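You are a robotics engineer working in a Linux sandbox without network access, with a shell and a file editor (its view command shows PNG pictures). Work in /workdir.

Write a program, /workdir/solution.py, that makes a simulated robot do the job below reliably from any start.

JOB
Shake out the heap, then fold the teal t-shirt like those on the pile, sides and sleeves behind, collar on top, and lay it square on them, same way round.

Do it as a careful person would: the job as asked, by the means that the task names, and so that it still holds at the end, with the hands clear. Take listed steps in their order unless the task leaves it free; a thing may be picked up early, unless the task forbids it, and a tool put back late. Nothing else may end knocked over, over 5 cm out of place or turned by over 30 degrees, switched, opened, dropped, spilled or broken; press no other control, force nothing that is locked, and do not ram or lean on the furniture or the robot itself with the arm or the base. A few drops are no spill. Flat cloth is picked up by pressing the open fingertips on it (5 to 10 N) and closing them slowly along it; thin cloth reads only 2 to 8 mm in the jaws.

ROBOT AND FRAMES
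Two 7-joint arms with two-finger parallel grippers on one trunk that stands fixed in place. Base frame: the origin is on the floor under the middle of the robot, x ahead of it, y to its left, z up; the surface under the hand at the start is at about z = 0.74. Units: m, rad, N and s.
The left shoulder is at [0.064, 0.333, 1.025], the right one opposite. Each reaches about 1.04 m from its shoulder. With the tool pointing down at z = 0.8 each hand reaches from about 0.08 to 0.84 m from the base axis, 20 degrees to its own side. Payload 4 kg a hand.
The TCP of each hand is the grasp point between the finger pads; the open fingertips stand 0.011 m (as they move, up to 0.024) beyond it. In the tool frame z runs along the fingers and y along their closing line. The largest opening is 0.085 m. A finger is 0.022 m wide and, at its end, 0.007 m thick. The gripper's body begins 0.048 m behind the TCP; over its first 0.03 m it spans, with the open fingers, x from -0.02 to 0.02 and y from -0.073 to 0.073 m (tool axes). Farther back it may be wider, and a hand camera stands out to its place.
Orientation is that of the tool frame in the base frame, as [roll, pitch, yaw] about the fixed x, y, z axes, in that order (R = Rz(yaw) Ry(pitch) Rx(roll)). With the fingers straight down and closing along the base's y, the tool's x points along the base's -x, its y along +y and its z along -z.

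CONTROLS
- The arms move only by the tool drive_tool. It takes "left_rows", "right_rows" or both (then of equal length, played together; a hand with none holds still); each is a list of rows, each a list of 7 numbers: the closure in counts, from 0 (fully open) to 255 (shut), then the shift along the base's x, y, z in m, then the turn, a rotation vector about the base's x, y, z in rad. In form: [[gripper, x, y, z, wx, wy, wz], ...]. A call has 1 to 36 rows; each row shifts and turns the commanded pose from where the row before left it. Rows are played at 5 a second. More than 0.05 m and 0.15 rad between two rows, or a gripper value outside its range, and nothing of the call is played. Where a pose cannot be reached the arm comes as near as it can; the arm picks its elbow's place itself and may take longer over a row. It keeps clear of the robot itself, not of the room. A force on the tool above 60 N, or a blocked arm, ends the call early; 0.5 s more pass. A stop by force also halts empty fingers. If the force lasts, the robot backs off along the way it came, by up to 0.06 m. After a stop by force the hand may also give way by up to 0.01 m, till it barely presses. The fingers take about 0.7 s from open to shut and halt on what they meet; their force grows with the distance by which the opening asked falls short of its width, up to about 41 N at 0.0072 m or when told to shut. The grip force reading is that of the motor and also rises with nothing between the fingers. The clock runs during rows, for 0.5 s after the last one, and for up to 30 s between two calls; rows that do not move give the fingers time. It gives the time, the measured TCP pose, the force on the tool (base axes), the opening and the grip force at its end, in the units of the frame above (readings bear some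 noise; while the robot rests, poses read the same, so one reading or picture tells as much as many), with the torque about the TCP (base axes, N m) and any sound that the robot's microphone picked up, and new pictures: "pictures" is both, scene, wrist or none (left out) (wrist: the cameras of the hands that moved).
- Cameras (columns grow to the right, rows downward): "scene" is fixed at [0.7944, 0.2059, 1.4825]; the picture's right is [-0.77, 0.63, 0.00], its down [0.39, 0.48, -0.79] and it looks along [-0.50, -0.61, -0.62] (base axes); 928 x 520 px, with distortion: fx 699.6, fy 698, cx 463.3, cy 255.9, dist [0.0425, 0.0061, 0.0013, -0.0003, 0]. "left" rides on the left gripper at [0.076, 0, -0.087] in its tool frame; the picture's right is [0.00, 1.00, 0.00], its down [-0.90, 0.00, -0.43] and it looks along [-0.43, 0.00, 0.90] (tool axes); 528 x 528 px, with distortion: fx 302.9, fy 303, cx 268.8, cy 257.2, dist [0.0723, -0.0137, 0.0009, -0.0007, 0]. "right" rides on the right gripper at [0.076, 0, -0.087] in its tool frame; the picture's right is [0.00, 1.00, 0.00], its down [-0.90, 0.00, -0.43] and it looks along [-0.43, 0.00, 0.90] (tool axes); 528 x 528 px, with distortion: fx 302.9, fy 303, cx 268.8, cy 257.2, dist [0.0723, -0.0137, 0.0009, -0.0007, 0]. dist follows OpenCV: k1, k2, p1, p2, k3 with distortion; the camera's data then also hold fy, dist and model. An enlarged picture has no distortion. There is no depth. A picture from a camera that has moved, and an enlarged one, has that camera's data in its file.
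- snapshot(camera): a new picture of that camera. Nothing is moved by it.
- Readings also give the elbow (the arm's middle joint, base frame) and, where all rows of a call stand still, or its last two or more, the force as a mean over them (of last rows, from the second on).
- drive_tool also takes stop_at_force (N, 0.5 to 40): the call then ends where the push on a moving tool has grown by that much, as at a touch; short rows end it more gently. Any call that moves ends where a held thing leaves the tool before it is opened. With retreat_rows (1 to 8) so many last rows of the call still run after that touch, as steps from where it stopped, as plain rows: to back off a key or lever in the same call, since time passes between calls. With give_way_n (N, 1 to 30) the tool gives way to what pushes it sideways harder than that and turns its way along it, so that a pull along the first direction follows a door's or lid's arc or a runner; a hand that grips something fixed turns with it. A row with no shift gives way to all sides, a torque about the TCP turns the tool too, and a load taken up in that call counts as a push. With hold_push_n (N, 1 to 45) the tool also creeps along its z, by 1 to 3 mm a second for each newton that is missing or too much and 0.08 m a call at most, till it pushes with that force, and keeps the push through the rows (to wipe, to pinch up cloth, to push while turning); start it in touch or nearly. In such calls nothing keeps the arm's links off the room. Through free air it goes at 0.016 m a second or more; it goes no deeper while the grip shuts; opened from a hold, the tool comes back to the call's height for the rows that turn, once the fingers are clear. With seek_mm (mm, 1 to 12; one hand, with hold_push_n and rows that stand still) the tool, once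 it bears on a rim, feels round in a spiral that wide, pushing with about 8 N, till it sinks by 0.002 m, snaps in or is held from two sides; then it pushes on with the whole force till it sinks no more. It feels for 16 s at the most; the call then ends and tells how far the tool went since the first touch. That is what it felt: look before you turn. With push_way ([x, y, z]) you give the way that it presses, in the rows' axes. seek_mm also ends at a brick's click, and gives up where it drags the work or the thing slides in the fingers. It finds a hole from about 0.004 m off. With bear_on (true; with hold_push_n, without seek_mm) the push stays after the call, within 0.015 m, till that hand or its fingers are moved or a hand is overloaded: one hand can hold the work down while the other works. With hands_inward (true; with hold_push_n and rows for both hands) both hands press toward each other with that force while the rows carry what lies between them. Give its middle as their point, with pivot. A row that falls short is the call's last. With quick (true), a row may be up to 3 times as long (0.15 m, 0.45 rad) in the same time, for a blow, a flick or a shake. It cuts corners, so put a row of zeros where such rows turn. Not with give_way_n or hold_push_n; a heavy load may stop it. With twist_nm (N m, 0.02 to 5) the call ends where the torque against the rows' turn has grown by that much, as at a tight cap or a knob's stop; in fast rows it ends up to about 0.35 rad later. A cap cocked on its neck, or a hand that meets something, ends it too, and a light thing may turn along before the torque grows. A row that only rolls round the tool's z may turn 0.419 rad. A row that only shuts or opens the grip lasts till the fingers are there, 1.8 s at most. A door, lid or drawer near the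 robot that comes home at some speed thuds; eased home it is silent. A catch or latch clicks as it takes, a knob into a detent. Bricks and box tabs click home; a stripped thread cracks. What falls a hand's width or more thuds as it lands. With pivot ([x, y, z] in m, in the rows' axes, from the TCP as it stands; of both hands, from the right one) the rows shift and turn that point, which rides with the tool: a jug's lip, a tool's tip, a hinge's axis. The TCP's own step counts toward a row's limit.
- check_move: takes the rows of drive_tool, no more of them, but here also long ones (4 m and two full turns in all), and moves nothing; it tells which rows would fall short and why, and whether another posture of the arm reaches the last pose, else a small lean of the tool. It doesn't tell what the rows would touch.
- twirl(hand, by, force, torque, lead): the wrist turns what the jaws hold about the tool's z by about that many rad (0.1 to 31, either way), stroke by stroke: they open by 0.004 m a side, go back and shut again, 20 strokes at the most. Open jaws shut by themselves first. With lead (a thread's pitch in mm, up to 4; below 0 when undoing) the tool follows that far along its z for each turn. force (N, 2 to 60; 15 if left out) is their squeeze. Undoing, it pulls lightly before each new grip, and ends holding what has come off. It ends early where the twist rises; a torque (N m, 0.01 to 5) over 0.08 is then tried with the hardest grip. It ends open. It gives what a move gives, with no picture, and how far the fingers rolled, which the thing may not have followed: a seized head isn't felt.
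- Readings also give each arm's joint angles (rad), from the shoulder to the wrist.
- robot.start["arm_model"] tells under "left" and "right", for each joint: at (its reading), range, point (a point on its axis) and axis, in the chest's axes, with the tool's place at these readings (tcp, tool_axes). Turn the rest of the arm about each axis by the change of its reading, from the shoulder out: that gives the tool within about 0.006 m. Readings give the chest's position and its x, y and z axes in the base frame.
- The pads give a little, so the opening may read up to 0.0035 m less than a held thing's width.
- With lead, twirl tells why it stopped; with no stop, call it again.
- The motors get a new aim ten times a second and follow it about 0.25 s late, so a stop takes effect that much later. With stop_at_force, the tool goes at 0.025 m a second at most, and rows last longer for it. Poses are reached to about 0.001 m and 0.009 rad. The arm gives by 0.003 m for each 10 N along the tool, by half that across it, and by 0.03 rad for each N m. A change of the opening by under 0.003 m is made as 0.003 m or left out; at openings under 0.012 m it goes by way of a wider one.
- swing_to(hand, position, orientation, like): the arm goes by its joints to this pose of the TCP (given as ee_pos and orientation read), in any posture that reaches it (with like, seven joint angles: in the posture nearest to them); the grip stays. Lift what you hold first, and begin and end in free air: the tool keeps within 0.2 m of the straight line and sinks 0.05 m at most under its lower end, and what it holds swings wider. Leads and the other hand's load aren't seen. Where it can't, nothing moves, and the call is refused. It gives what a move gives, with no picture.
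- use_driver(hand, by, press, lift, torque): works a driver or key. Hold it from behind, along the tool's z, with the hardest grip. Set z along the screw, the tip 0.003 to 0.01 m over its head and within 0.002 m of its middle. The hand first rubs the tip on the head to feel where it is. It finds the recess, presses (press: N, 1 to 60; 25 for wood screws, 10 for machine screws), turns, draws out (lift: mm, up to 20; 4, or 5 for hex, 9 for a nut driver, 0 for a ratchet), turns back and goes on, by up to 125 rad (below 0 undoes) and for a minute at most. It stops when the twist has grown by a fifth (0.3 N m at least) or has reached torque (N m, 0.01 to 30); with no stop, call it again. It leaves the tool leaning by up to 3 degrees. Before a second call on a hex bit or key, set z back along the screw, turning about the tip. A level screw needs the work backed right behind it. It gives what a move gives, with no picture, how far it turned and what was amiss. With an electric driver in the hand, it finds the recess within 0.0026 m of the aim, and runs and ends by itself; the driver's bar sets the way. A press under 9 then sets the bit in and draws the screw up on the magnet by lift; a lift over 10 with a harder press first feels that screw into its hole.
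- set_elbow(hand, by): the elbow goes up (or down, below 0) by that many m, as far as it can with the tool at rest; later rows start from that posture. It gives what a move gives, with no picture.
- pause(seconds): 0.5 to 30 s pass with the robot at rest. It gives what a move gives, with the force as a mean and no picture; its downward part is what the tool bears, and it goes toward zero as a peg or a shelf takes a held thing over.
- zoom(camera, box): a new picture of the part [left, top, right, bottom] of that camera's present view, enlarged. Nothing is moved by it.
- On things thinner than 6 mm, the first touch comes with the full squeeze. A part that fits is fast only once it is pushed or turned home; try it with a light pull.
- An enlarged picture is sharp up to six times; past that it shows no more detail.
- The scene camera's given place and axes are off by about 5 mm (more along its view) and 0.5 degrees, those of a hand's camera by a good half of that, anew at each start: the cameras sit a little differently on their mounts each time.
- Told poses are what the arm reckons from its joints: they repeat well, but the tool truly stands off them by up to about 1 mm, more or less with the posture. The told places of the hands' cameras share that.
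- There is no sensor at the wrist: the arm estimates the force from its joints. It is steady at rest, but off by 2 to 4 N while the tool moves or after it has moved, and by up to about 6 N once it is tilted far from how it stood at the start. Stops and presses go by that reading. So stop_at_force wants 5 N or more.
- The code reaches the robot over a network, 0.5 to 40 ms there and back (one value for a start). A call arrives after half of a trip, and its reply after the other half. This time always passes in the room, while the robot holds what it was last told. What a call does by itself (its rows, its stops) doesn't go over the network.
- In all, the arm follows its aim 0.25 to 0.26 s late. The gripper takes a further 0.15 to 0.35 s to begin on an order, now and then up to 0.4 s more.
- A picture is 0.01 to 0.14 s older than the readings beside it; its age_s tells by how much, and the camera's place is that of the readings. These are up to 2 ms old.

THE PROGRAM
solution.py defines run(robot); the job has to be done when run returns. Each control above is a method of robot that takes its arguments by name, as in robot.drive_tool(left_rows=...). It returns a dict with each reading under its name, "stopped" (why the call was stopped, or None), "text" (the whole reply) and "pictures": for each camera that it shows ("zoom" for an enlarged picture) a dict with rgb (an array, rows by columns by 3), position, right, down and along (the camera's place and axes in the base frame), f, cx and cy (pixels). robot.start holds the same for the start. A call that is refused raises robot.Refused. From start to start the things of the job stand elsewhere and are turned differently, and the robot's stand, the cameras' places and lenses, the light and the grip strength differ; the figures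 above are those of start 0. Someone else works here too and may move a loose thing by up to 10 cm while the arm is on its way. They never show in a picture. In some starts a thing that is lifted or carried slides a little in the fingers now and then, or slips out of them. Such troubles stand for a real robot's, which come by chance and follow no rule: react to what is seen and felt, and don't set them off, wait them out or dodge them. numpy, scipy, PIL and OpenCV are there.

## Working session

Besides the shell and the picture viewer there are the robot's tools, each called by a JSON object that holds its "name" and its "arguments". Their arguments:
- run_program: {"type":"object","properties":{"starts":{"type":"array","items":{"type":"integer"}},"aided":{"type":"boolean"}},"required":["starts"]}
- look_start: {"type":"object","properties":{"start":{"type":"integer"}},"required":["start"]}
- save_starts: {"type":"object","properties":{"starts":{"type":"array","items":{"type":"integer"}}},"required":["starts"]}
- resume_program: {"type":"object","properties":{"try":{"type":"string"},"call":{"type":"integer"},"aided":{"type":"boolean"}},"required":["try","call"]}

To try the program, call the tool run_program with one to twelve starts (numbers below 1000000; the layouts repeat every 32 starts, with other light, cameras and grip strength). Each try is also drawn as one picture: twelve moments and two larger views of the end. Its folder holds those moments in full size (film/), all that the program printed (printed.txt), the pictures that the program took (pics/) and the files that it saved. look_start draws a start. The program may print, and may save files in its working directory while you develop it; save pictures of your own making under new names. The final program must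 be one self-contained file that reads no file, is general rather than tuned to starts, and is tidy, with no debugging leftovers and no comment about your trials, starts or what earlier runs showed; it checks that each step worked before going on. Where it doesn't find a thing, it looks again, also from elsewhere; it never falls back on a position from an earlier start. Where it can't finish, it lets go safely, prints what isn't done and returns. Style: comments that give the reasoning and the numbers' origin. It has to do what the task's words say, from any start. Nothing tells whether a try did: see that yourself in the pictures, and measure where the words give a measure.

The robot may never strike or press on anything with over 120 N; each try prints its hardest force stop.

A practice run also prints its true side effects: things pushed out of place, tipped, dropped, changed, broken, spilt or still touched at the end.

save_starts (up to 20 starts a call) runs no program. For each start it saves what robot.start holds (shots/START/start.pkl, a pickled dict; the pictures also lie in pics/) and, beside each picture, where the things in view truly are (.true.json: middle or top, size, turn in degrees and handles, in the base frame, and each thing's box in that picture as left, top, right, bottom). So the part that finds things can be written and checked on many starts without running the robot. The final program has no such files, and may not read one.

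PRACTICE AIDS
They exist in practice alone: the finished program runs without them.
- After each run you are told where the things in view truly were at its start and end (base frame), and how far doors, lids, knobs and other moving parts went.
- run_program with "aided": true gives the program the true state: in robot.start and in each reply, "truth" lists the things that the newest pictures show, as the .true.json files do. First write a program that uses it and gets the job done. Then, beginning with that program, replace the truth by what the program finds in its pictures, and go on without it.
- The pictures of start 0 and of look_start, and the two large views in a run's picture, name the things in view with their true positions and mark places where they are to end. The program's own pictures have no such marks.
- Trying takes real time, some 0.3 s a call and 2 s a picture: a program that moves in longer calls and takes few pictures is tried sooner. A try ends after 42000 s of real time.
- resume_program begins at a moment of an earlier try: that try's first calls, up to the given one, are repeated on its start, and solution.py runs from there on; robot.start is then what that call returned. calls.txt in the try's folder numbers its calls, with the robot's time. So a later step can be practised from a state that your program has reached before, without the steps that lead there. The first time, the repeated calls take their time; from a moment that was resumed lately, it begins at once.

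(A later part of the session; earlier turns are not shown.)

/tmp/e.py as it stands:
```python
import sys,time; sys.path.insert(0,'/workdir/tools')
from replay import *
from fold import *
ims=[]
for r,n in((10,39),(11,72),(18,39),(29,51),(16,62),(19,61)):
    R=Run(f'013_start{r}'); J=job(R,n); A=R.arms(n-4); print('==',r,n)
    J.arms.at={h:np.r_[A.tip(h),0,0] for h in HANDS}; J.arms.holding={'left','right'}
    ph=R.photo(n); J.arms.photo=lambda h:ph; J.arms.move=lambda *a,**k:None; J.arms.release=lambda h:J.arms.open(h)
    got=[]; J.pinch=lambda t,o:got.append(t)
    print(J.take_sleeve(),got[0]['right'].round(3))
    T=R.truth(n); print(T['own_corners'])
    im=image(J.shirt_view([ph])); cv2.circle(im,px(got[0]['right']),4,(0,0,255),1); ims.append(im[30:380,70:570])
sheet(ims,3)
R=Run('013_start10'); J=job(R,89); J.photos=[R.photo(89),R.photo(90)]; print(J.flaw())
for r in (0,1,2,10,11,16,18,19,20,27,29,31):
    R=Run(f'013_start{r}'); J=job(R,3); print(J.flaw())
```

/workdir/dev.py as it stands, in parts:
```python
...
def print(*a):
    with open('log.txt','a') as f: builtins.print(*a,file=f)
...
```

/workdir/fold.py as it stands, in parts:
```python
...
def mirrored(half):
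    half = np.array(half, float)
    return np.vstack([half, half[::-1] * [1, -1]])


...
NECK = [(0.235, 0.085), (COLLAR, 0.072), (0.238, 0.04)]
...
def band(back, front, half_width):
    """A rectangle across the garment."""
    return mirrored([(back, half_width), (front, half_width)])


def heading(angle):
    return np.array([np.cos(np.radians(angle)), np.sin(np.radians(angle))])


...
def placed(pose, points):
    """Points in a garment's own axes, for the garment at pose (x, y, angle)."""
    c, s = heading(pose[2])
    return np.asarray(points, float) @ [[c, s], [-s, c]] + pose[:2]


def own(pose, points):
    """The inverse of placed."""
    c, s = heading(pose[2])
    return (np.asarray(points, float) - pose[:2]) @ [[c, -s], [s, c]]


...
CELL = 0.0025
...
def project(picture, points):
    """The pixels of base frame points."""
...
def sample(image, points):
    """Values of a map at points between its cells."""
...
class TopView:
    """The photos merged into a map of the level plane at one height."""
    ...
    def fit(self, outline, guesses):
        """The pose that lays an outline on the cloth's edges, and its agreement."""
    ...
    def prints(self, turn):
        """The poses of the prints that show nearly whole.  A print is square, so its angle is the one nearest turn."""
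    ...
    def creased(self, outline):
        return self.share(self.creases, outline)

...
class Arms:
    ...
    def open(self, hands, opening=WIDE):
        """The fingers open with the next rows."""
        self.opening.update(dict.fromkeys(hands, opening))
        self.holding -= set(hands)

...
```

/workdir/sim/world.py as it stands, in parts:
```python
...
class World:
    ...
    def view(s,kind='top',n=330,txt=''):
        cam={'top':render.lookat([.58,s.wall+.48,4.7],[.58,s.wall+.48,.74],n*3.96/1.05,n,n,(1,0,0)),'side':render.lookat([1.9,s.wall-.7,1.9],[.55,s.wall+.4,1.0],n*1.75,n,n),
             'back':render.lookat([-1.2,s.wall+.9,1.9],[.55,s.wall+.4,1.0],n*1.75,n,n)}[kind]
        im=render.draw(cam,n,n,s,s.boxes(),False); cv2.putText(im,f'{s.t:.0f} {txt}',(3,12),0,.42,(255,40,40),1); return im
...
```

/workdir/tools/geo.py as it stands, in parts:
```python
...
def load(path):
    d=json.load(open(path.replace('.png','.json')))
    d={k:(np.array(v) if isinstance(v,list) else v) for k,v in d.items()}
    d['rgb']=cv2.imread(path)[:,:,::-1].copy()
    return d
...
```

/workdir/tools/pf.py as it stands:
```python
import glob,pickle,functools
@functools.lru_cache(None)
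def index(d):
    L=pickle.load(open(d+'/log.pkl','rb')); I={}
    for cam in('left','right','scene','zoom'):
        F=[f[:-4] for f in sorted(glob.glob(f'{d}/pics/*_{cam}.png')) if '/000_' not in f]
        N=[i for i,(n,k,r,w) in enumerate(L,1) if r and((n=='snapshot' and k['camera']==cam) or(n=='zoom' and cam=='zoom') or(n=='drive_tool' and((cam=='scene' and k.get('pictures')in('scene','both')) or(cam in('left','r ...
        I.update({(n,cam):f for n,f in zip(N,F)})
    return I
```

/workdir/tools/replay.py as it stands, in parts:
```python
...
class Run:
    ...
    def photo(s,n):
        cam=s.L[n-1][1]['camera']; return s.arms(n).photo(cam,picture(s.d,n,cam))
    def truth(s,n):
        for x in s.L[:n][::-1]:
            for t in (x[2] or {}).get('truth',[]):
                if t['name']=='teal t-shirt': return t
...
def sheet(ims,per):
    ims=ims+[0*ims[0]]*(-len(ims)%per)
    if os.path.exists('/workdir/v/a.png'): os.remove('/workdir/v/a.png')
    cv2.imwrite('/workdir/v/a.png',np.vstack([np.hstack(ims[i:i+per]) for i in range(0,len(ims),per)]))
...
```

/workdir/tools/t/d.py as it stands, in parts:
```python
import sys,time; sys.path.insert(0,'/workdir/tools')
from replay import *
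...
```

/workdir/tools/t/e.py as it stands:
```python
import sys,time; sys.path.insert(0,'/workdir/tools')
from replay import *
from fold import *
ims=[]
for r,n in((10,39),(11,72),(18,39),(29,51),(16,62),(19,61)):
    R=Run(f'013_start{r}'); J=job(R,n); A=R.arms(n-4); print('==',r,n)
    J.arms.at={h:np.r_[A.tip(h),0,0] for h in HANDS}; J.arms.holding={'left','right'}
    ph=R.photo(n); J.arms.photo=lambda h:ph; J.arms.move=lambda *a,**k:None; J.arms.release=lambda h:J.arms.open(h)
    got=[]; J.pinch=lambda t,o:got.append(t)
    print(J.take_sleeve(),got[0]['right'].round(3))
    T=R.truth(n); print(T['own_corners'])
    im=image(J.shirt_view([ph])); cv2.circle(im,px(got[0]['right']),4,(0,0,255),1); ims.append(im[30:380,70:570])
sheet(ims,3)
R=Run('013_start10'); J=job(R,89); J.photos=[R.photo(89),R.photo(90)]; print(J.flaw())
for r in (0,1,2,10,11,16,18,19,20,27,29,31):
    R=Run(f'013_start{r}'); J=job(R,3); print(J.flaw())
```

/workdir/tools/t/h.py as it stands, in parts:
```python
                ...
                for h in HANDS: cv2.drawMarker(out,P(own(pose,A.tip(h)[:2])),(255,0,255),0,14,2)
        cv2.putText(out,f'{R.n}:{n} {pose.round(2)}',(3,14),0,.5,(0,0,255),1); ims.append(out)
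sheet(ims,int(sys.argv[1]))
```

View /workdir/v/a.png

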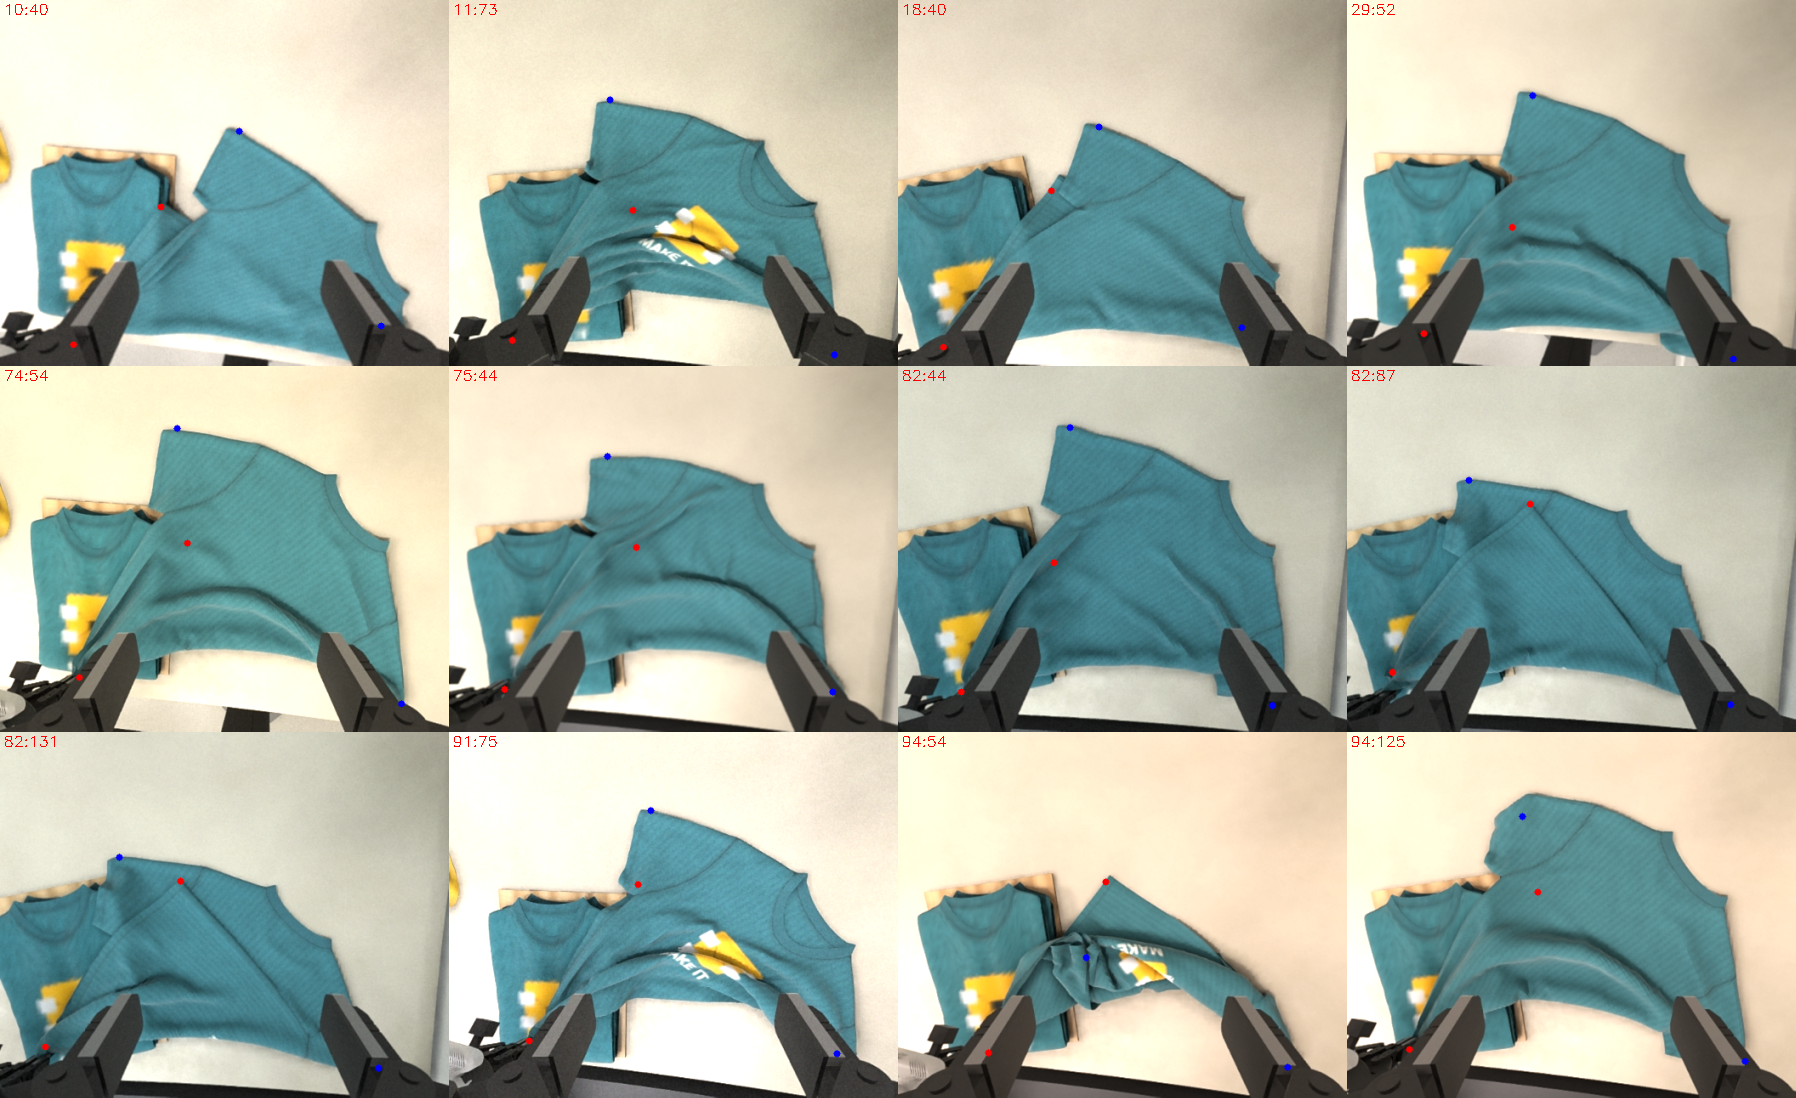

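```bash
cd /workdir; python - <<'E'
import re,glob,collections
rows=[]
for d in sorted(glob.glob('runs/014_*')):
    t0=0
    for m in re.finditer(r'#(\d+) (\w+)\[(\d+)\] (\S+) t=(\S+) wall=(\d+)\(\+(\d+)\)',open(d+'/log.txt').read()):
        t=t0 if m[5]=='None' else float(m[5])
        rows.append((int(m[7]),d[-2:],int(m[1]),m[2],m[3],round(t-t0,1),m[4][:50])); t0=t
for r in sorted(rows,reverse=True):
    if 'shut' not in r[6] and r[0]>215: print(r)
print()
for r in rows:
    if r[1] in('74','88','92') and r[2]<36: print(r)
tot=collections.Counter(); 
for r in rows:
    if r[1] in('74','75','82'): tot['<'.join(r[6].split('<')[:2])]+=r[0]
print(tot.most_common(16))
E
```

```text
(326, '82', 15, 'drive_tool', '6', 2.5, 'move<trail<shake_out')
(325, '74', 15, 'drive_tool', '7', 2.7, 'move<trail<shake_out')
(276, '82', 17, 'drive_tool', '10', 3.3, 'move<shake<trail<shake_out')
(259, '94', 16, 'drive_tool', '6', 2.8, 'move<trail<shake_out')
(246, '74', 16, 'drive_tool', '6', 2.6, 'move<trail<shake_out')
(231, '74', 25, 'drive_tool', '7', 2.8, 'move<trail<shake_out')
(231, '74', 18, 'drive_tool', '9', 3.1, 'move<trail<shake_out')
(226, '64', 15, 'drive_tool', '7', 1.9, 'move<trail<shake_out')
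(224, '74', 93, 'drive_tool', '1', 5.5, 'still<pinch<pinch<lay_again<step')
(223, '64', 19, 'drive_tool', '8', 2.9, 'move<trail<shake_out')
(221, '82', 19, 'drive_tool', '8', 3.1, 'move<trail<shake_out')
(220, '64', 17, 'drive_tool', '10', 2.6, 'move<shake<trail<shake_out')
(219, '94', 19, 'drive_tool', '8', 2.9, 'move<trail<shake_out')
(216, '75', 19, 'drive_tool', '8', 2.9, 'move<trail<shake_out')

(10, '74', 1, 'drive_tool', '8', 2.3, 'unpark<survey')
(37, '74', 2, 'swing_to', '0', 9.1, 'swing<unpark<survey')
(37, '74', 3, 'swing_to', '0', 7.8, 'swing<unpark<survey')
(3, '74', 4, 'snapshot', '0', 0.0, 'photo<take_photos<survey')
(2, '74', 5, 'snapshot', '0', 0.0, 'photo<take_photos<survey')
(10, '74', 6, 'drive_tool', '2', 2.1, 'move<look<step')
(8, '74', 7, 'swing_to', '0', 2.0, 'swing<look<step')
(6, '74', 8, 'swing_to', '0', 1.6, 'swing<look<step')
(2, '74', 9, 'snapshot', '0', 0.0, 'photo<take_photos<look<step')
(4, '74', 10, 'snapshot', '0', 0.0, 'photo<take_photos<look<step')
(10, '74', 11, 'drive_tool', '5', 2.2, 'move<grasp<step')
(2, '74', 12, 'snapshot', '0', 0.0, 'photo<grasp<step')
(100, '74', 13, 'drive_tool', '4', 1.7, 'move<grasp<step')
(492, '74', 14, 'drive_tool', '1', 2.7, 'still<shut<grasp<step')
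(325, '74', 15, 'drive_tool', '7', 2.7, 'move<trail<shake_out')
(246, '74', 16, 'drive_tool', '6', 2.6, 'move<trail<shake_out')
(163, '74', 17, 'drive_tool', '6', 1.8, 'move<shake<trail<shake_out')
(231, '74', 18, 'drive_tool', '9', 3.1, 'move<trail<shake_out')
(205, '74', 19, 'drive_tool', '8', 2.5, 'move<trail<shake_out')
(5, '74', 20, 'snapshot', '0', 0.0, 'photo<take_tip<trail<shake_out')
(157, '74', 21, 'drive_tool', '6', 1.9, 'move<pinch<pinch<take_tip<trail<shake_out')
(111, '74', 22, 'drive_tool', '4', 1.4, 'still<pinch<pinch<take_tip<trail<shake_out')
(151, '74', 23, 'drive_tool', '1', 1.7, 'still<pinch<pinch<take_tip<trail<shake_out')
(469, '74', 24, 'drive_tool', '1', 5.6, 'still<shut<pinch<pinch<take_tip<trail<shake_out')
(231, '74', 25, 'drive_tool', '7', 2.8, 'move<trail<shake_out')
(145, '74', 26, 'drive_tool', '7', 2.1, 'move<trail<shake_out')
(210, '74', 27, 'drive_tool', '10', 3.3, 'move<shake<trail<shake_out')
(167, '74', 28, 'drive_tool', '8', 2.9, 'move<trail<shake_out')
(135, '74', 29, 'drive_tool', '7', 2.1, 'move<trail<shake_out')
(4, '74', 30, 'snapshot', '0', 0.0, 'photo<take_tip<trail<shake_out')
(145, '74', 31, 'drive_tool', '7', 2.3, 'move<pinch<pinch<take_tip<trail<shake_out')
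(86, '74', 32, 'drive_tool', '4', 1.4, 'still<pinch<pinch<take_tip<trail<shake_out')
(80, '74', 33, 'drive_tool', '1', 1.5, 'still<pinch<pinch<take_tip<trail<shake_out')
(94, '74', 34, 'drive_tool', '1', 1.6, 'still<shut<pinch<pinch<take_tip<trail<shake_out')
(162, '74', 35, 'drive_tool', '8', 3.2, 'move<trail<shake_out')
(12, '88', 1, 'drive_tool', '8', 2.3, 'unpark<survey')
(42, '88', 2, 'swing_to', '0', 9.4, 'swing<unpark<survey')
(35, '88', 3, 'swing_to', '0', 7.7, 'swing<unpark<survey')
(3, '88', 4, 'snapshot', '0', 0.0, 'photo<take_photos<survey')
(2, '88', 5, 'snapshot', '0', 0.0, 'photo<take_photos<survey')
(13, '88', 6, 'drive_tool', '3', 2.2, 'move<survey')
(2, '88', 7, 'snapshot', '0', 0.0, 'photo<take_photos<survey')
(2, '88', 8, 'snapshot', '0', 0.0, 'photo<take_photos<survey')
(10, '88', 9, 'drive_tool', '4', 1.6, 'move<look<step')
(6, '88', 10, 'swing_to', '0', 1.3, 'swing<look<step')
(4, '88', 11, 'swing_to', '0', 0.9, 'swing<look<step')
(1, '88', 12, 'snapshot', '0', 0.0, 'photo<take_photos<look<step')
(2, '88', 13, 'snapshot', '0', 0.0, 'photo<take_photos<look<step')
(11, '88', 14, 'drive_tool', '4', 2.3, 'move<grasp<step')
(3, '88', 15, 'snapshot', '0', 0.0, 'photo<grasp<step')
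(63, '88', 16, 'drive_tool', '4', 1.4, 'move<grasp<step')
(32, '92', 1, 'drive_tool', '8', 5.6, 'unpark<survey')
(36, '92', 2, 'swing_to', '0', 10.0, 'swing<unpark<survey')
(34, '92', 3, 'swing_to', '0', 8.0, 'swing<unpark<survey')
(3, '92', 4, 'snapshot', '0', 0.0, 'photo<take_photos<survey')
(2, '92', 5, 'snapshot', '0', 0.0, 'photo<take_photos<survey')
(10, '92', 6, 'drive_tool', '3', 1.6, 'move<survey')
(2, '92', 7, 'snapshot', '0', 0.0, 'photo<take_photos<survey')
(2, '92', 8, 'snapshot', '0', 0.0, 'photo<take_photos<survey')
(8, '92', 9, 'drive_tool', '4', 1.6, 'move<look<step')
(6, '92', 10, 'swing_to', '0', 1.3, 'swing<look<step')
(5, '92', 11, 'swing_to', '0', 1.6, 'swing<look<step')
(2, '92', 12, 'snapshot', '0', 0.0, 'photo<take_photos<look<step')
(3, '92', 13, 'snapshot', '0', 0.0, 'photo<take_photos<look<step')
(14, '92', 14, 'drive_tool', '5', 3.1, 'move<grasp<step')
(2, '92', 15, 'snapshot', '0', 0.0, 'photo<grasp<step')
(80, '92', 16, 'drive_tool', '4', 1.7, 'move<grasp<step')
[('still<shut', 7264), ('move<trail', 5933), ('move<carry', 4635), ('still<pinch', 4235), ('move<shake', 2334), ('move<lay', 2226), ('move<pinch', 2107), ('still<release', 1073), ('move<follow', 937), ('move<release', 555), ('move<take_sleeve', 494), ('move<grasp', 394), ('pinch<pinch', 342), ('swing<unpark', 229), ('swing<look', 167), ('photo<take_tip', 123)]
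```

```bash
cd /workdir; cat > /tmp/j.py <<'E'
import sys; sys.path.insert(0,'/workdir/tools')
from replay import *
from fold import *
ims=[]; k=1500
cases=[('013_start10',73,1,.746,-20),('014_start74',123,1,.746,-20),('014_start75',96,1,.746,-20),('014_start91',125,1,.746,-20),('014_start94',205,1,.746,-20),('013_start10',56,1,.744,-75),
 ('013_start10',89,0,.8,0),('014_start74',139,0,.8,0),('014_start75',112,0,.8,0),('014_start74',4,0,.784,0),('014_start82',4,0,.784,0),('014_start91',4,0,.784,0)]
for name,n,cam,z,turn in cases:
    R=Run(name); ph=R.photo(n+cam); view=TopView([ph],z); P=view.prints(turn)
    if turn==-20: P=[p for p in P if p[1]<.1]
    pose=P[0]
    g=np.stack(np.meshgrid(np.arange(.3,-.16,-1/k*1.5),np.arange(.2,-.2,-1/k*1.5),indexing='ij'),-1); W=np.dstack([placed(pose,g),np.full(g.shape[:2],z)])
    u,v=project(ph.picture,W); im=cv2.remap(ph.rgb,u,v,cv2.INTER_CUBIC); m=np.median(im[130:170,150:250,1]); im=np.clip((im-m*.45)*150/(m*.55),0,255).astype(np.uint8)[...,::-1].copy()
    for x in(.1,.15,.2,.25): cv2.line(im,(0,int((.3-x)*1000)),(12,int((.3-x)*1000)),(0,0,255))
    for y in(-.1,-.05,0,.05,.1): cv2.line(im,(int((.2-y)*1000),20),(int((.2-y)*1000),32),(0,0,255))
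    cv2.putText(im,f'{R.n}:{n} {pose.round(2)}',(3,14),0,.4,(0,0,255),1); ims.append(im)
sheet(ims,4)
E
python /tmp/j.py
```

```text
(no output)
```

View /workdir/v/a.png

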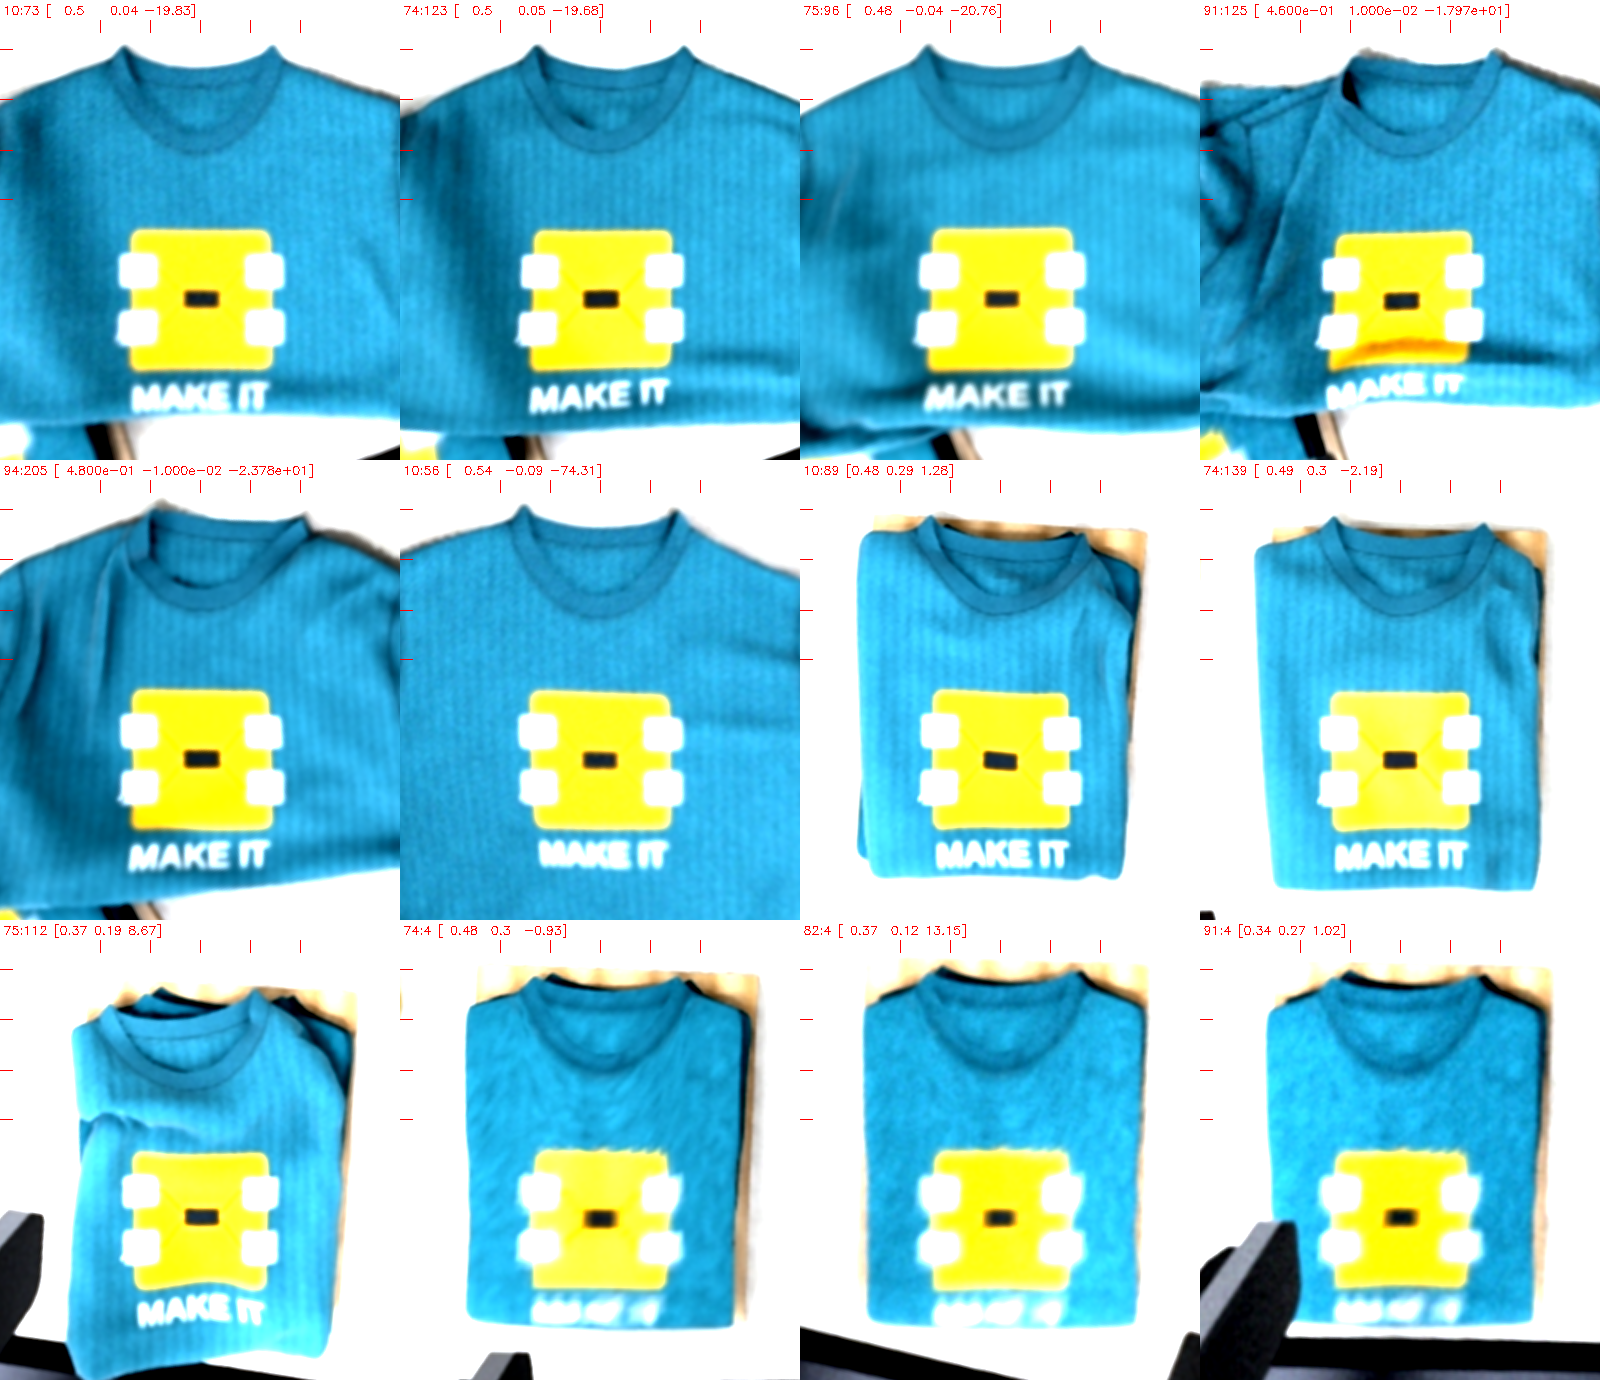

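```bash
cd /workdir; cat > /tmp/k.py <<'E'
import sys; sys.path.insert(0,'/workdir/tools')
from replay import *
from fold import *
def collar(view,pose,RIB=(.076,.070),off=.016):
    light=np.log(view.rgb[...,1]+view.rgb[...,2])
    arc=heading(np.arange(112,249,8)).T
    steps=np.arange(-.045,.046,CELL)
    middles=np.stack(np.meshgrid(steps+.235,steps),-1).reshape(-1,1,2)
    inner,rib,outer=(sample(light,placed(pose,(middles+arc*(np.array(RIB)+o)).reshape(-1,2))).reshape(len(middles),-1) for o in(-off,0,off))
    dark=np.clip(np.minimum(inner,outer)-rib,-.04,.08).mean(1)
    return middles[dark.argmax(),0],dark.max()
cases=[('013_start10',73,1,.746,-20),('014_start74',123,1,.746,-20),('014_start75',96,1,.746,-20),('014_start91',125,1,.746,-20),('014_start94',205,1,.746,-20),('013_start10',56,1,.744,-75),
 ('014_start74',70,1,.744,-75),('014_start74',88,1,.744,-75),('014_start74',106,1,.744,-75),('014_start75',60,1,.744,-75),('014_start75',79,1,.744,-75),('014_start82',60,1,.744,-75),('014_start82',104,1,.744,-75),('014_start91',108,1,.744,-75),('014_start94',187,1,.744,-75),
 ('013_start10',89,0,.8,0),('014_start74',139,0,.8,0),('014_start75',112,0,.8,0)]+[(f'014_start{s}',4,0,.784,0) for s in(64,65,66,69,74,75,80,82,91,94)]
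for name,n,cam,z,turn in cases:
    R=Run(name); ph=R.photo(n+cam); view=TopView([ph],z); P=view.prints(turn)
    if cam: P=sorted(P,key=lambda p:p[1])
    if not P: print(name,n,'no print'); continue
    pose=P[0]; T=R.truth(n+1)
    print(name,n,pose.round(3),'N',own(pose,T['neck'][:2]).round(3) if n>9 else '',[(c.round(3).tolist(),round(float(d),3)) for c,d in(collar(view,pose),collar(view,pose,(.078,.072),.018))],'false',[round(float(collar(view,pose+[0,0,t])[1]),3) for t in(90,180,270)])
E
python /tmp/k.py
```

```text
013_start10 73 [  0.501   0.039 -19.834] N [0.234 0.002] [([0.245, 0.003], 0.031), ([0.248, 0.003], 0.034)] false [0.01, 0.026, 0.017]
014_start74 123 [  0.502   0.051 -19.679] N [ 0.234 -0.014] [([0.243, -0.02], 0.022), ([0.245, -0.02], 0.025)] false [0.011, 0.019, 0.011]
014_start75 96 [  0.477  -0.039 -20.758] N [ 0.241 -0.005] [([0.245, -0.01], 0.017), ([0.24, -0.007], 0.025)] false [0.007, 0.006, 0.009]
014_start91 125 [ 4.6300e-01  1.1000e-02 -1.7971e+01] N [ 0.236 -0.029] [([0.243, -0.012], 0.038), ([0.245, -0.012], 0.041)] false [0.036, 0.004, 0.024]
014_start94 205 [ 4.7800e-01 -6.0000e-03 -2.3779e+01] N [ 0.238 -0.032] [([0.248, -0.015], 0.034), ([0.248, -0.015], 0.04)] false [0.021, 0.024, 0.031]
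013_start10 56 [  0.545  -0.094 -74.312] N [ 0.234 -0.002] [([0.243, 0.005], 0.018), ([0.235, 0.0], 0.022)] false [0.006, 0.012, 0.001]
014_start74 70 [  0.595  -0.12  -80.003] N [ 0.219 -0.011] [([0.275, -0.022], 0.029), ([0.275, 0.015], 0.033)] false [0.034, 0.032, 0.009]
014_start74 88 [  0.609  -0.133 -82.161] N [ 0.223 -0.017] [([0.278, 0.003], 0.032), ([0.28, 0.008], 0.036)] false [0.027, 0.01, 0.012]
014_start74 106 [  0.619  -0.134 -84.058] N [ 0.228 -0.012] [([0.213, -0.035], 0.029), ([0.218, -0.03], 0.028)] false [0.017, 0.004, 0.006]
014_start75 60 [  0.561  -0.248 -83.965] N [0.153 0.014] [([0.25, 0.035], 0.031), ([0.202, 0.035], 0.031)] false [0.032, 0.004, 0.002]
014_start75 79 [  0.548  -0.229 -78.338] N [0.164 0.006] [([0.265, 0.018], 0.023), ([0.265, 0.015], 0.023)] false [0.024, 0.025, 0.008]
014_start82 60 [  0.546  -0.271 -71.235] N [ 0.217 -0.014] [([0.28, 0.005], 0.029), ([0.28, 0.005], 0.037)] false [0.025, 0.006, 0.006]
014_start82 104 [  0.531  -0.253 -72.968] N [ 0.227 -0.008] [([0.25, -0.002], 0.023), ([0.223, -0.007], 0.016)] false [0.004, 0.027, 0.005]
014_start91 108 [  0.536  -0.117 -68.646] N [ 0.211 -0.021] [([0.24, -0.017], 0.033), ([0.278, 0.01], 0.033)] false [0.034, 0.038, 0.017]
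014_start94 187 [  0.587  -0.208 -76.503] N [ 0.173 -0.039] [([0.223, -0.03], 0.051), ([0.225, -0.03], 0.05)] false [0.013, 0.008, 0.043]
013_start10 89 [0.484 0.294 1.277] N [ 0.221 -0.006] [([0.243, -0.007], 0.048), ([0.248, -0.007], 0.042)] false [0.005, 0.026, 0.021]
014_start74 139 [ 0.49   0.304 -2.186] N [ 0.226 -0.004] [([0.255, -0.042], 0.032), ([0.235, -0.005], 0.037)] false [-0.003, 0.03, 0.023]
014_start75 112 [0.374 0.193 8.668] N [0.201 0.021] [([0.228, 0.015], 0.061), ([0.23, 0.018], 0.043)] false [0.0, 0.033, 0.02]
014_start64 4 [  0.373   0.125 -10.779] N  [([0.228, 0.0], 0.074), ([0.23, 0.0], 0.078)] false [0.0, 0.018, 0.0]
014_start65 4 [0.374 0.059 1.631] N  [([0.228, 0.0], 0.075), ([0.233, -0.002], 0.078)] false [0.013, 0.023, 0.003]
014_start66 4 [ 0.423  0.146 11.448] N  [([0.228, 0.0], 0.08), ([0.23, -0.002], 0.08)] false [-0.001, 0.022, 0.017]
014_start69 4 [0.405 0.199 1.551] N  [([0.228, -0.002], 0.077), ([0.233, -0.002], 0.079)] false [-0.003, 0.024, 0.014]
014_start74 4 [ 0.476  0.301 -0.931] N  [([0.228, -0.005], 0.077), ([0.23, -0.005], 0.08)] false [-0.003, 0.007, 0.024]
014_start75 4 [0.359 0.186 6.509] N  [([0.225, 0.0], 0.079), ([0.228, 0.0], 0.08)] false [0.0, 0.021, 0.014]
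014_start80 4 [ 0.43   0.192 -7.369] N  [([0.228, 0.0], 0.078), ([0.233, 0.0], 0.079)] false [-0.001, 0.018, 0.003]
014_start82 4 [ 0.366  0.121 13.148] N  [([0.23, 0.0], 0.076), ([0.233, -0.002], 0.079)] false [0.008, 0.027, 0.023]
014_start91 4 [0.339 0.274 1.019] N  [([0.228, -0.002], 0.077), ([0.23, -0.002], 0.079)] false [0.0, 0.03, 0.007]
014_start94 4 [ 0.355  0.254 10.666] N  [([0.23, -0.002], 0.075), ([0.235, -0.002], 0.078)] false [0.0, 0.033, 0.028]
```

```bash
cd /workdir; cat > /tmp/k.py <<'E'
import sys; sys.path.insert(0,'/workdir/tools')
from replay import *
from fold import *
np.set_printoptions(suppress=True)
line=mirrored([(0.222,0.14),*NECK]); LINE=np.vstack([line,line[-2:0:-1]])
def collar(view,pose):
    g=[np.r_[placed(pose,(dx,dy)),pose[2]+t] for dx in(-.03,-.015,0,.015) for dy in np.arange(-.04,.041,.01) for t in(0,)]
    p,a=view.fit(LINE,g); return own(pose,placed(p,(.238,0))).round(3),round(p[2]-pose[2],1),round(float(a),2)
cases=[('013_start10',73,1,.746,-20),('014_start74',123,1,.746,-20),('014_start75',96,1,.746,-20),('014_start91',125,1,.746,-20),('014_start94',205,1,.746,-20),('013_start29',86,1,.746,-20),('013_start10',56,1,.744,-75),
 ('014_start74',70,1,.744,-75),('014_start74',88,1,.744,-75),('014_start74',106,1,.744,-75),('014_start75',60,1,.744,-75),('014_start75',79,1,.744,-75),('014_start82',60,1,.744,-75),('014_start82',104,1,.744,-75),('014_start91',108,1,.744,-75),('014_start94',187,1,.744,-75),
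 ('013_start10',89,0,.8,0),('014_start74',139,0,.8,0),('014_start75',112,0,.8,0)]+[(f'014_start{s}',4,0,.784,0) for s in(64,65,66,69,74,75)]
for name,n,cam,z,turn in cases:
    R=Run(name); ph=R.photo(n+cam); view=TopView([ph],z); P=view.prints(turn)
    if cam: P=sorted(P,key=lambda p:p[1])
    if not P: print(name,n,'no print'); continue
    pose=P[0]; T=R.truth(n+1)
    print(name,n,pose.round(3),'N',own(pose,T['neck'][:2]).round(3) if n>9 else '',collar(view,pose),'false',[collar(view,pose+[0,0,t])[2] for t in(90,180,270)],'cr %.3f %.3f'%(view.creased(placed(pose,band(.12,.2,.1))),view.creased(placed(pose,band(-.09,.13,.115)))))
E
python /tmp/k.py
```

```text
013_start10 73 [  0.501   0.039 -19.834] N [0.234 0.002] (array([0.236, 0.003]), np.float64(-0.5), 0.81) false [0.66, 0.43, 0.57] cr 0.000 0.000
014_start74 123 [  0.502   0.051 -19.679] N [ 0.234 -0.014] (array([ 0.236, -0.01 ]), np.float64(-0.0), 0.8) false [0.24, 0.54, 0.55] cr 0.017 0.001
014_start75 96 [  0.477  -0.039 -20.758] N [ 0.241 -0.005] (array([ 0.235, -0.005]), np.float64(0.2), 0.79) false [0.48, 0.55, 0.58] cr 0.000 0.001
014_start91 125 [  0.463   0.011 -17.971] N [ 0.236 -0.029] (array([ 0.232, -0.028]), np.float64(1.3), 0.79) false [0.42, 0.7, 0.57] cr 0.012 0.011
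014_start94 205 [  0.478  -0.006 -23.779] N [ 0.238 -0.032] (array([ 0.236, -0.027]), np.float64(-3.9), 0.81) false [0.39, 0.4, 0.65] cr 0.078 0.010
013_start29 86 [  0.463  -0.074 -30.562] N [ 0.224 -0.021] (array([ 0.227, -0.008]), np.float64(3.9), 0.77) false [0.63, 0.52, 0.72] cr 0.091 0.003
013_start10 56 [  0.545  -0.094 -74.312] N [ 0.234 -0.002] (array([0.234, 0.005]), np.float64(-2.9), 0.78) false [0.48, 0.57, 0.57] cr 0.000 0.000
014_start74 70 [  0.595  -0.12  -80.003] N [ 0.219 -0.011] (array([ 0.218, -0.011]), np.float64(-0.5), 0.75) false [0.57, 0.57, 0.61] cr 0.000 0.006
014_start74 88 [  0.609  -0.133 -82.161] N [ 0.223 -0.017] (array([ 0.221, -0.009]), np.float64(-0.7), 0.77) false [0.56, 0.47, 0.53] cr 0.026 0.013
014_start74 106 [  0.619  -0.134 -84.058] N [ 0.228 -0.012] (array([ 0.225, -0.009]), np.float64(-2.4), 0.79) false [0.61, 0.49, 0.53] cr 0.004 0.001
014_start75 60 [  0.561  -0.248 -83.965] N [0.153 0.014] (array([0.175, 0.02 ]), np.float64(-9.2), 0.65) false [0.43, 0.41, 0.59] cr 0.034 0.010
014_start75 79 [  0.548  -0.229 -78.338] N [0.164 0.006] (array([0.193, 0.034]), np.float64(-8.2), 0.62) false [0.48, 0.23, 0.52] cr 0.033 0.005
014_start82 60 [  0.546  -0.271 -71.235] N [ 0.217 -0.014] (array([ 0.221, -0.011]), np.float64(-1.5), 0.77) false [0.53, 0.69, 0.29] cr 0.000 0.012
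014_start82 104 [  0.531  -0.253 -72.968] N [ 0.227 -0.008] (array([ 0.23 , -0.005]), np.float64(-1.2), 0.8) false [0.49, 0.48, 0.53] cr 0.000 0.000
014_start91 108 [  0.536  -0.117 -68.646] N [ 0.211 -0.021] (array([ 0.218, -0.015]), np.float64(-0.4), 0.74) false [0.53, 0.44, 0.57] cr 0.000 0.000
014_start94 187 [  0.587  -0.208 -76.503] N [ 0.173 -0.039] (array([ 0.18 , -0.021]), np.float64(-6.6), 0.65) false [0.35, 0.38, 0.3] cr 0.018 0.036
013_start10 89 [0.484 0.294 1.277] N [ 0.221 -0.006] (array([ 0.222, -0.001]), np.float64(-6.1), 0.83) false [0.6, 0.65, 0.59] cr 0.016 0.000
014_start74 139 [ 0.49   0.304 -2.186] N [ 0.226 -0.004] (array([ 0.223, -0.001]), np.float64(-2.8), 0.78) false [0.61, 0.62, 0.51] cr 0.024 0.009
014_start75 112 [0.374 0.193 8.668] N [0.201 0.021] (array([ 0.213, -0.021]), np.float64(-3.3), 0.74) false [0.62, 0.6, 0.63] cr 0.056 0.012
014_start64 4 [  0.373   0.125 -10.779] N  (array([ 0.232, -0.003]), np.float64(-0.5), 0.81) false [0.6, 0.57, 0.57] cr 0.044 0.000
014_start65 4 [0.374 0.059 1.631] N  (array([ 0.231, -0.004]), np.float64(-1.7), 0.8) false [0.6, 0.54, 0.54] cr 0.041 0.000
014_start66 4 [ 0.423  0.146 11.448] N  (array([ 0.231, -0.005]), np.float64(-0.9), 0.81) false [0.48, 0.6, 0.58] cr 0.053 0.000
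014_start69 4 [0.405 0.199 1.551] N  (array([ 0.233, -0.007]), np.float64(-1.0), 0.81) false [0.59, 0.59, 0.56] cr 0.049 0.000
014_start74 4 [ 0.476  0.301 -0.931] N  (array([ 0.23, -0.01]), np.float64(-1.1), 0.82) false [0.68, 0.58, 0.58] cr 0.052 0.000
014_start75 4 [0.359 0.186 6.509] N  (array([ 0.232, -0.006]), np.float64(-0.4), 0.79) false [0.57, 0.61, 0.57] cr 0.053 0.000
```

```bash
cd /workdir; for d in runs/014_*; do grep -H -A1 "sleeve fit 1" $d/log.txt | sed 's/runs.014_start//; s/.log.txt//' | grep -v '^--'; done | cut -c1-150; python /tmp/e.py 2>&1 | grep -E "==|sleeve fit"; python - <<'E'
import pickle,json,glob,numpy as np
for r,n in(('014_start74',139),('014_start75',112),('013_start10',89)):
    L=pickle.load(open(f'/workdir/runs/{r}/log.pkl','rb'))
    for t in L[n][2]['truth']:
        if 'teal' in t['name'] or 'pile' in t['name'] or 'fold' in t['name']: print({k:v for k,v in t.items() if k!='box'})
E
```

```text
64:sleeve fit 1 [  0.38  -0.2  -82.  ] agreement 0.39 off 0.249 overlap 0.76
64-sleeve fit -1 [ 0.31 -0.26 67.53] agreement 0.40 off 0.010 overlap 0.79
64:sleeve fit 1 [  0.18  -0.17 -65.28] agreement 0.61 off 0.011 overlap 0.94
64-sleeve fit -1 [ 0.17 -0.25 92.65] agreement 0.44 off 0.060 overlap 0.69
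64:sleeve fit 1 [  0.32  -0.16 -48.19] agreement 0.36 off 0.043 overlap 0.70
64-sleeve fit -1 [ 0.31 -0.18 97.23] agreement 0.31 off 0.032 overlap 0.71
64:sleeve fit 1 [  0.39  -0.18 -63.6 ] agreement 0.54 off 0.153 overlap 0.92
64-sleeve fit -1 [ 0.41 -0.1  58.51] agreement 0.30 off 0.073 overlap 0.83
64:sleeve fit 1 [  0.46  -0.19 -47.34] agreement 0.71 off 0.007 overlap 0.97
64-sleeve fit -1 [ 0.47 -0.13 48.74] agreement 0.17 off 0.109 overlap 0.80
74:sleeve fit 1 [ 5.500e-01 -2.000e-02 -4.655e+01] agreement 0.65 off 0.001 overlap 0.97
74-sleeve fit -1 [5.600e-01 4.000e-02 6.264e+01] agreement 0.18 off 0.182 overlap 0.81
75:sleeve fit 1 [  0.44  -0.11 -42.58] agreement 0.61 off 0.013 overlap 0.96
75-sleeve fit -1 [ 0.42 -0.06 52.84] agreement 0.19 off 0.079 overlap 0.80
82:sleeve fit 1 [  0.48  -0.22 -49.57] agreement 0.70 off 0.004 overlap 0.97
82-sleeve fit -1 [ 0.47 -0.16 46.61] agreement 0.19 off 0.095 overlap 0.82
82:sleeve fit 1 [  0.4   -0.17 -41.19] agreement 0.64 off 0.015 overlap 0.96
82-sleeve fit -1 [ 0.41 -0.11 66.91] agreement 0.14 off 0.164 overlap 0.76
82:sleeve fit 1 [  0.38  -0.17 -40.68] agreement 0.70 off 0.032 overlap 0.97
82-sleeve fit -1 [ 0.35 -0.13 61.75] agreement 0.18 off 0.096 overlap 0.79
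82:sleeve fit 1 [  0.41  -0.18 -44.28] agreement 0.68 off 0.007 overlap 0.97
82-sleeve fit -1 [ 0.45 -0.12 56.16] agreement 0.16 off 0.161 overlap 0.77
91:sleeve fit 1 [  0.42  -0.08 -51.45] agreement 0.72 off 0.003 overlap 0.97
91-sleeve fit -1 [ 4.300e-01 -2.000e-02  5.883e+01] agreement 0.20 off 0.177 overlap 0.83
91:sleeve fit 1 [ 2.900e-01 -1.000e-02 -6.088e+01] agreement 0.39 off 0.057 overlap 0.87
91-sleeve fit -1 [3.000e-01 6.000e-02 7.361e+01] agreement 0.43 off 0.012 overlap 0.86
91:sleeve fit 1 [ 3.800e-01  1.000e-02 -5.475e+01] agreement 0.32 off 0.039 overlap 0.74
91-sleeve fit -1 [ 0.45  0.06 38.53] agreement 0.70 off 0.006 overlap 0.96
94:sleeve fit 1 [ 2.70e-01 -5.00e-02 -6.31e+01] agreement 0.56 off 0.016 overlap 0.93
94-sleeve fit -1 [ 2.700e-01 -7.000e-02  9.035e+01] agreement 0.42 off 0.001 overlap 0.74
94:sleeve fit 1 [ 4.000e-01 -1.000e-02 -5.722e+01] agreement 0.30 off 0.069 overlap 0.77
94-sleeve fit -1 [4.700e-01 4.000e-02 4.037e+01] agreement 0.68 off 0.001 overlap 0.97
94:sleeve fit 1 [  0.48  -0.06 -44.55] agreement 0.58 off 0.048 overlap 0.96
94-sleeve fit -1 [4.900e-01 1.000e-02 4.814e+01] agreement 0.17 off 0.109 overlap 0.83
== 10 39
sleeve fit 1 [  0.42  -0.07 -61.54] agreement 0.61 off 0.003 overlap 0.94
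sleeve fit -1 [ 4.300e-01 -9.000e-02  9.313e+01] agreement 0.40 off 0.014 overlap 0.75
== 11 72
sleeve fit 1 [  0.44  -0.1  -44.13] agreement 0.71 off 0.004 overlap 0.97
sleeve fit -1 [ 4.500e-01 -3.000e-02  5.371e+01] agreement 0.12 off 0.125 overlap 0.79
== 18 39
sleeve fit 1 [  0.37  -0.24 -56.24] agreement 0.55 off 0.002 overlap 0.93
sleeve fit -1 [ 0.38 -0.25 95.82] agreement 0.39 off 0.015 overlap 0.70
== 29 51
sleeve fit 1 [  0.48  -0.11 -50.83] agreement 0.69 off 0.003 overlap 0.97
sleeve fit -1 [ 0.5  -0.07 50.66] agreement 0.18 off 0.148 overlap 0.81
== 16 62
sleeve fit 1 [  0.35  -0.14 -44.83] agreement 0.47 off 0.060 overlap 0.80
sleeve fit -1 [ 3.700e-01 -3.000e-02  8.781e+01] agreement 0.29 off 0.042 overlap 0.82
== 19 61
sleeve fit 1 [  0.19  -0.14 -74.5 ] agreement 0.66 off 0.004 overlap 0.63
sleeve fit -1 [  0.27  -0.3  119.87] agreement 0.27 off 0.079 overlap 0.63
{'name': 'teal t-shirt', 'centre': [0.529, 0.305, 0.797], 'corners': [[0.37, 0.435, 0.801], [0.357, 0.182, 0.811], [0.69, 0.169, 0.789], [0.704, 0.447, 0.791]], 'top_z': 0.824, 'own_corners': [[0.668, 0.359, 0.788], [0.634, 0.269, 0.798], [0.57, 0.362, 0.794], [0.6, 0.265, 0.786]], 'lies_open': 0.29, 'neck': [0.715, 0.291, 0.787]}
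{'name': 'teal t-shirt', 'centre': [0.397, 0.194, 0.801], 'corners': [[0.21, 0.289, 0.811], [0.265, 0.057, 0.817], [0.579, 0.121, 0.799], [0.547, 0.35, 0.792]], 'top_z': 0.838, 'own_corners': [[0.467, 0.199, 0.798], [0.524, 0.16, 0.805], [0.478, 0.256, 0.797], [0.457, 0.129, 0.786]], 'lies_open': 0.27, 'neck': [0.57, 0.244, 0.787]}
{'name': 'teal t-shirt', 'centre': [0.53, 0.3, 0.798], 'corners': [[0.364, 0.414, 0.804], [0.37, 0.178, 0.813], [0.715, 0.211, 0.787], [0.703, 0.435, 0.8]], 'top_z': 0.837, 'own_corners': [[0.669, 0.35, 0.797], [0.645, 0.271, 0.787], [0.593, 0.373, 0.794], [0.588, 0.278, 0.786]], 'lies_open': 0.27, 'neck': [0.705, 0.293, 0.787]}
```

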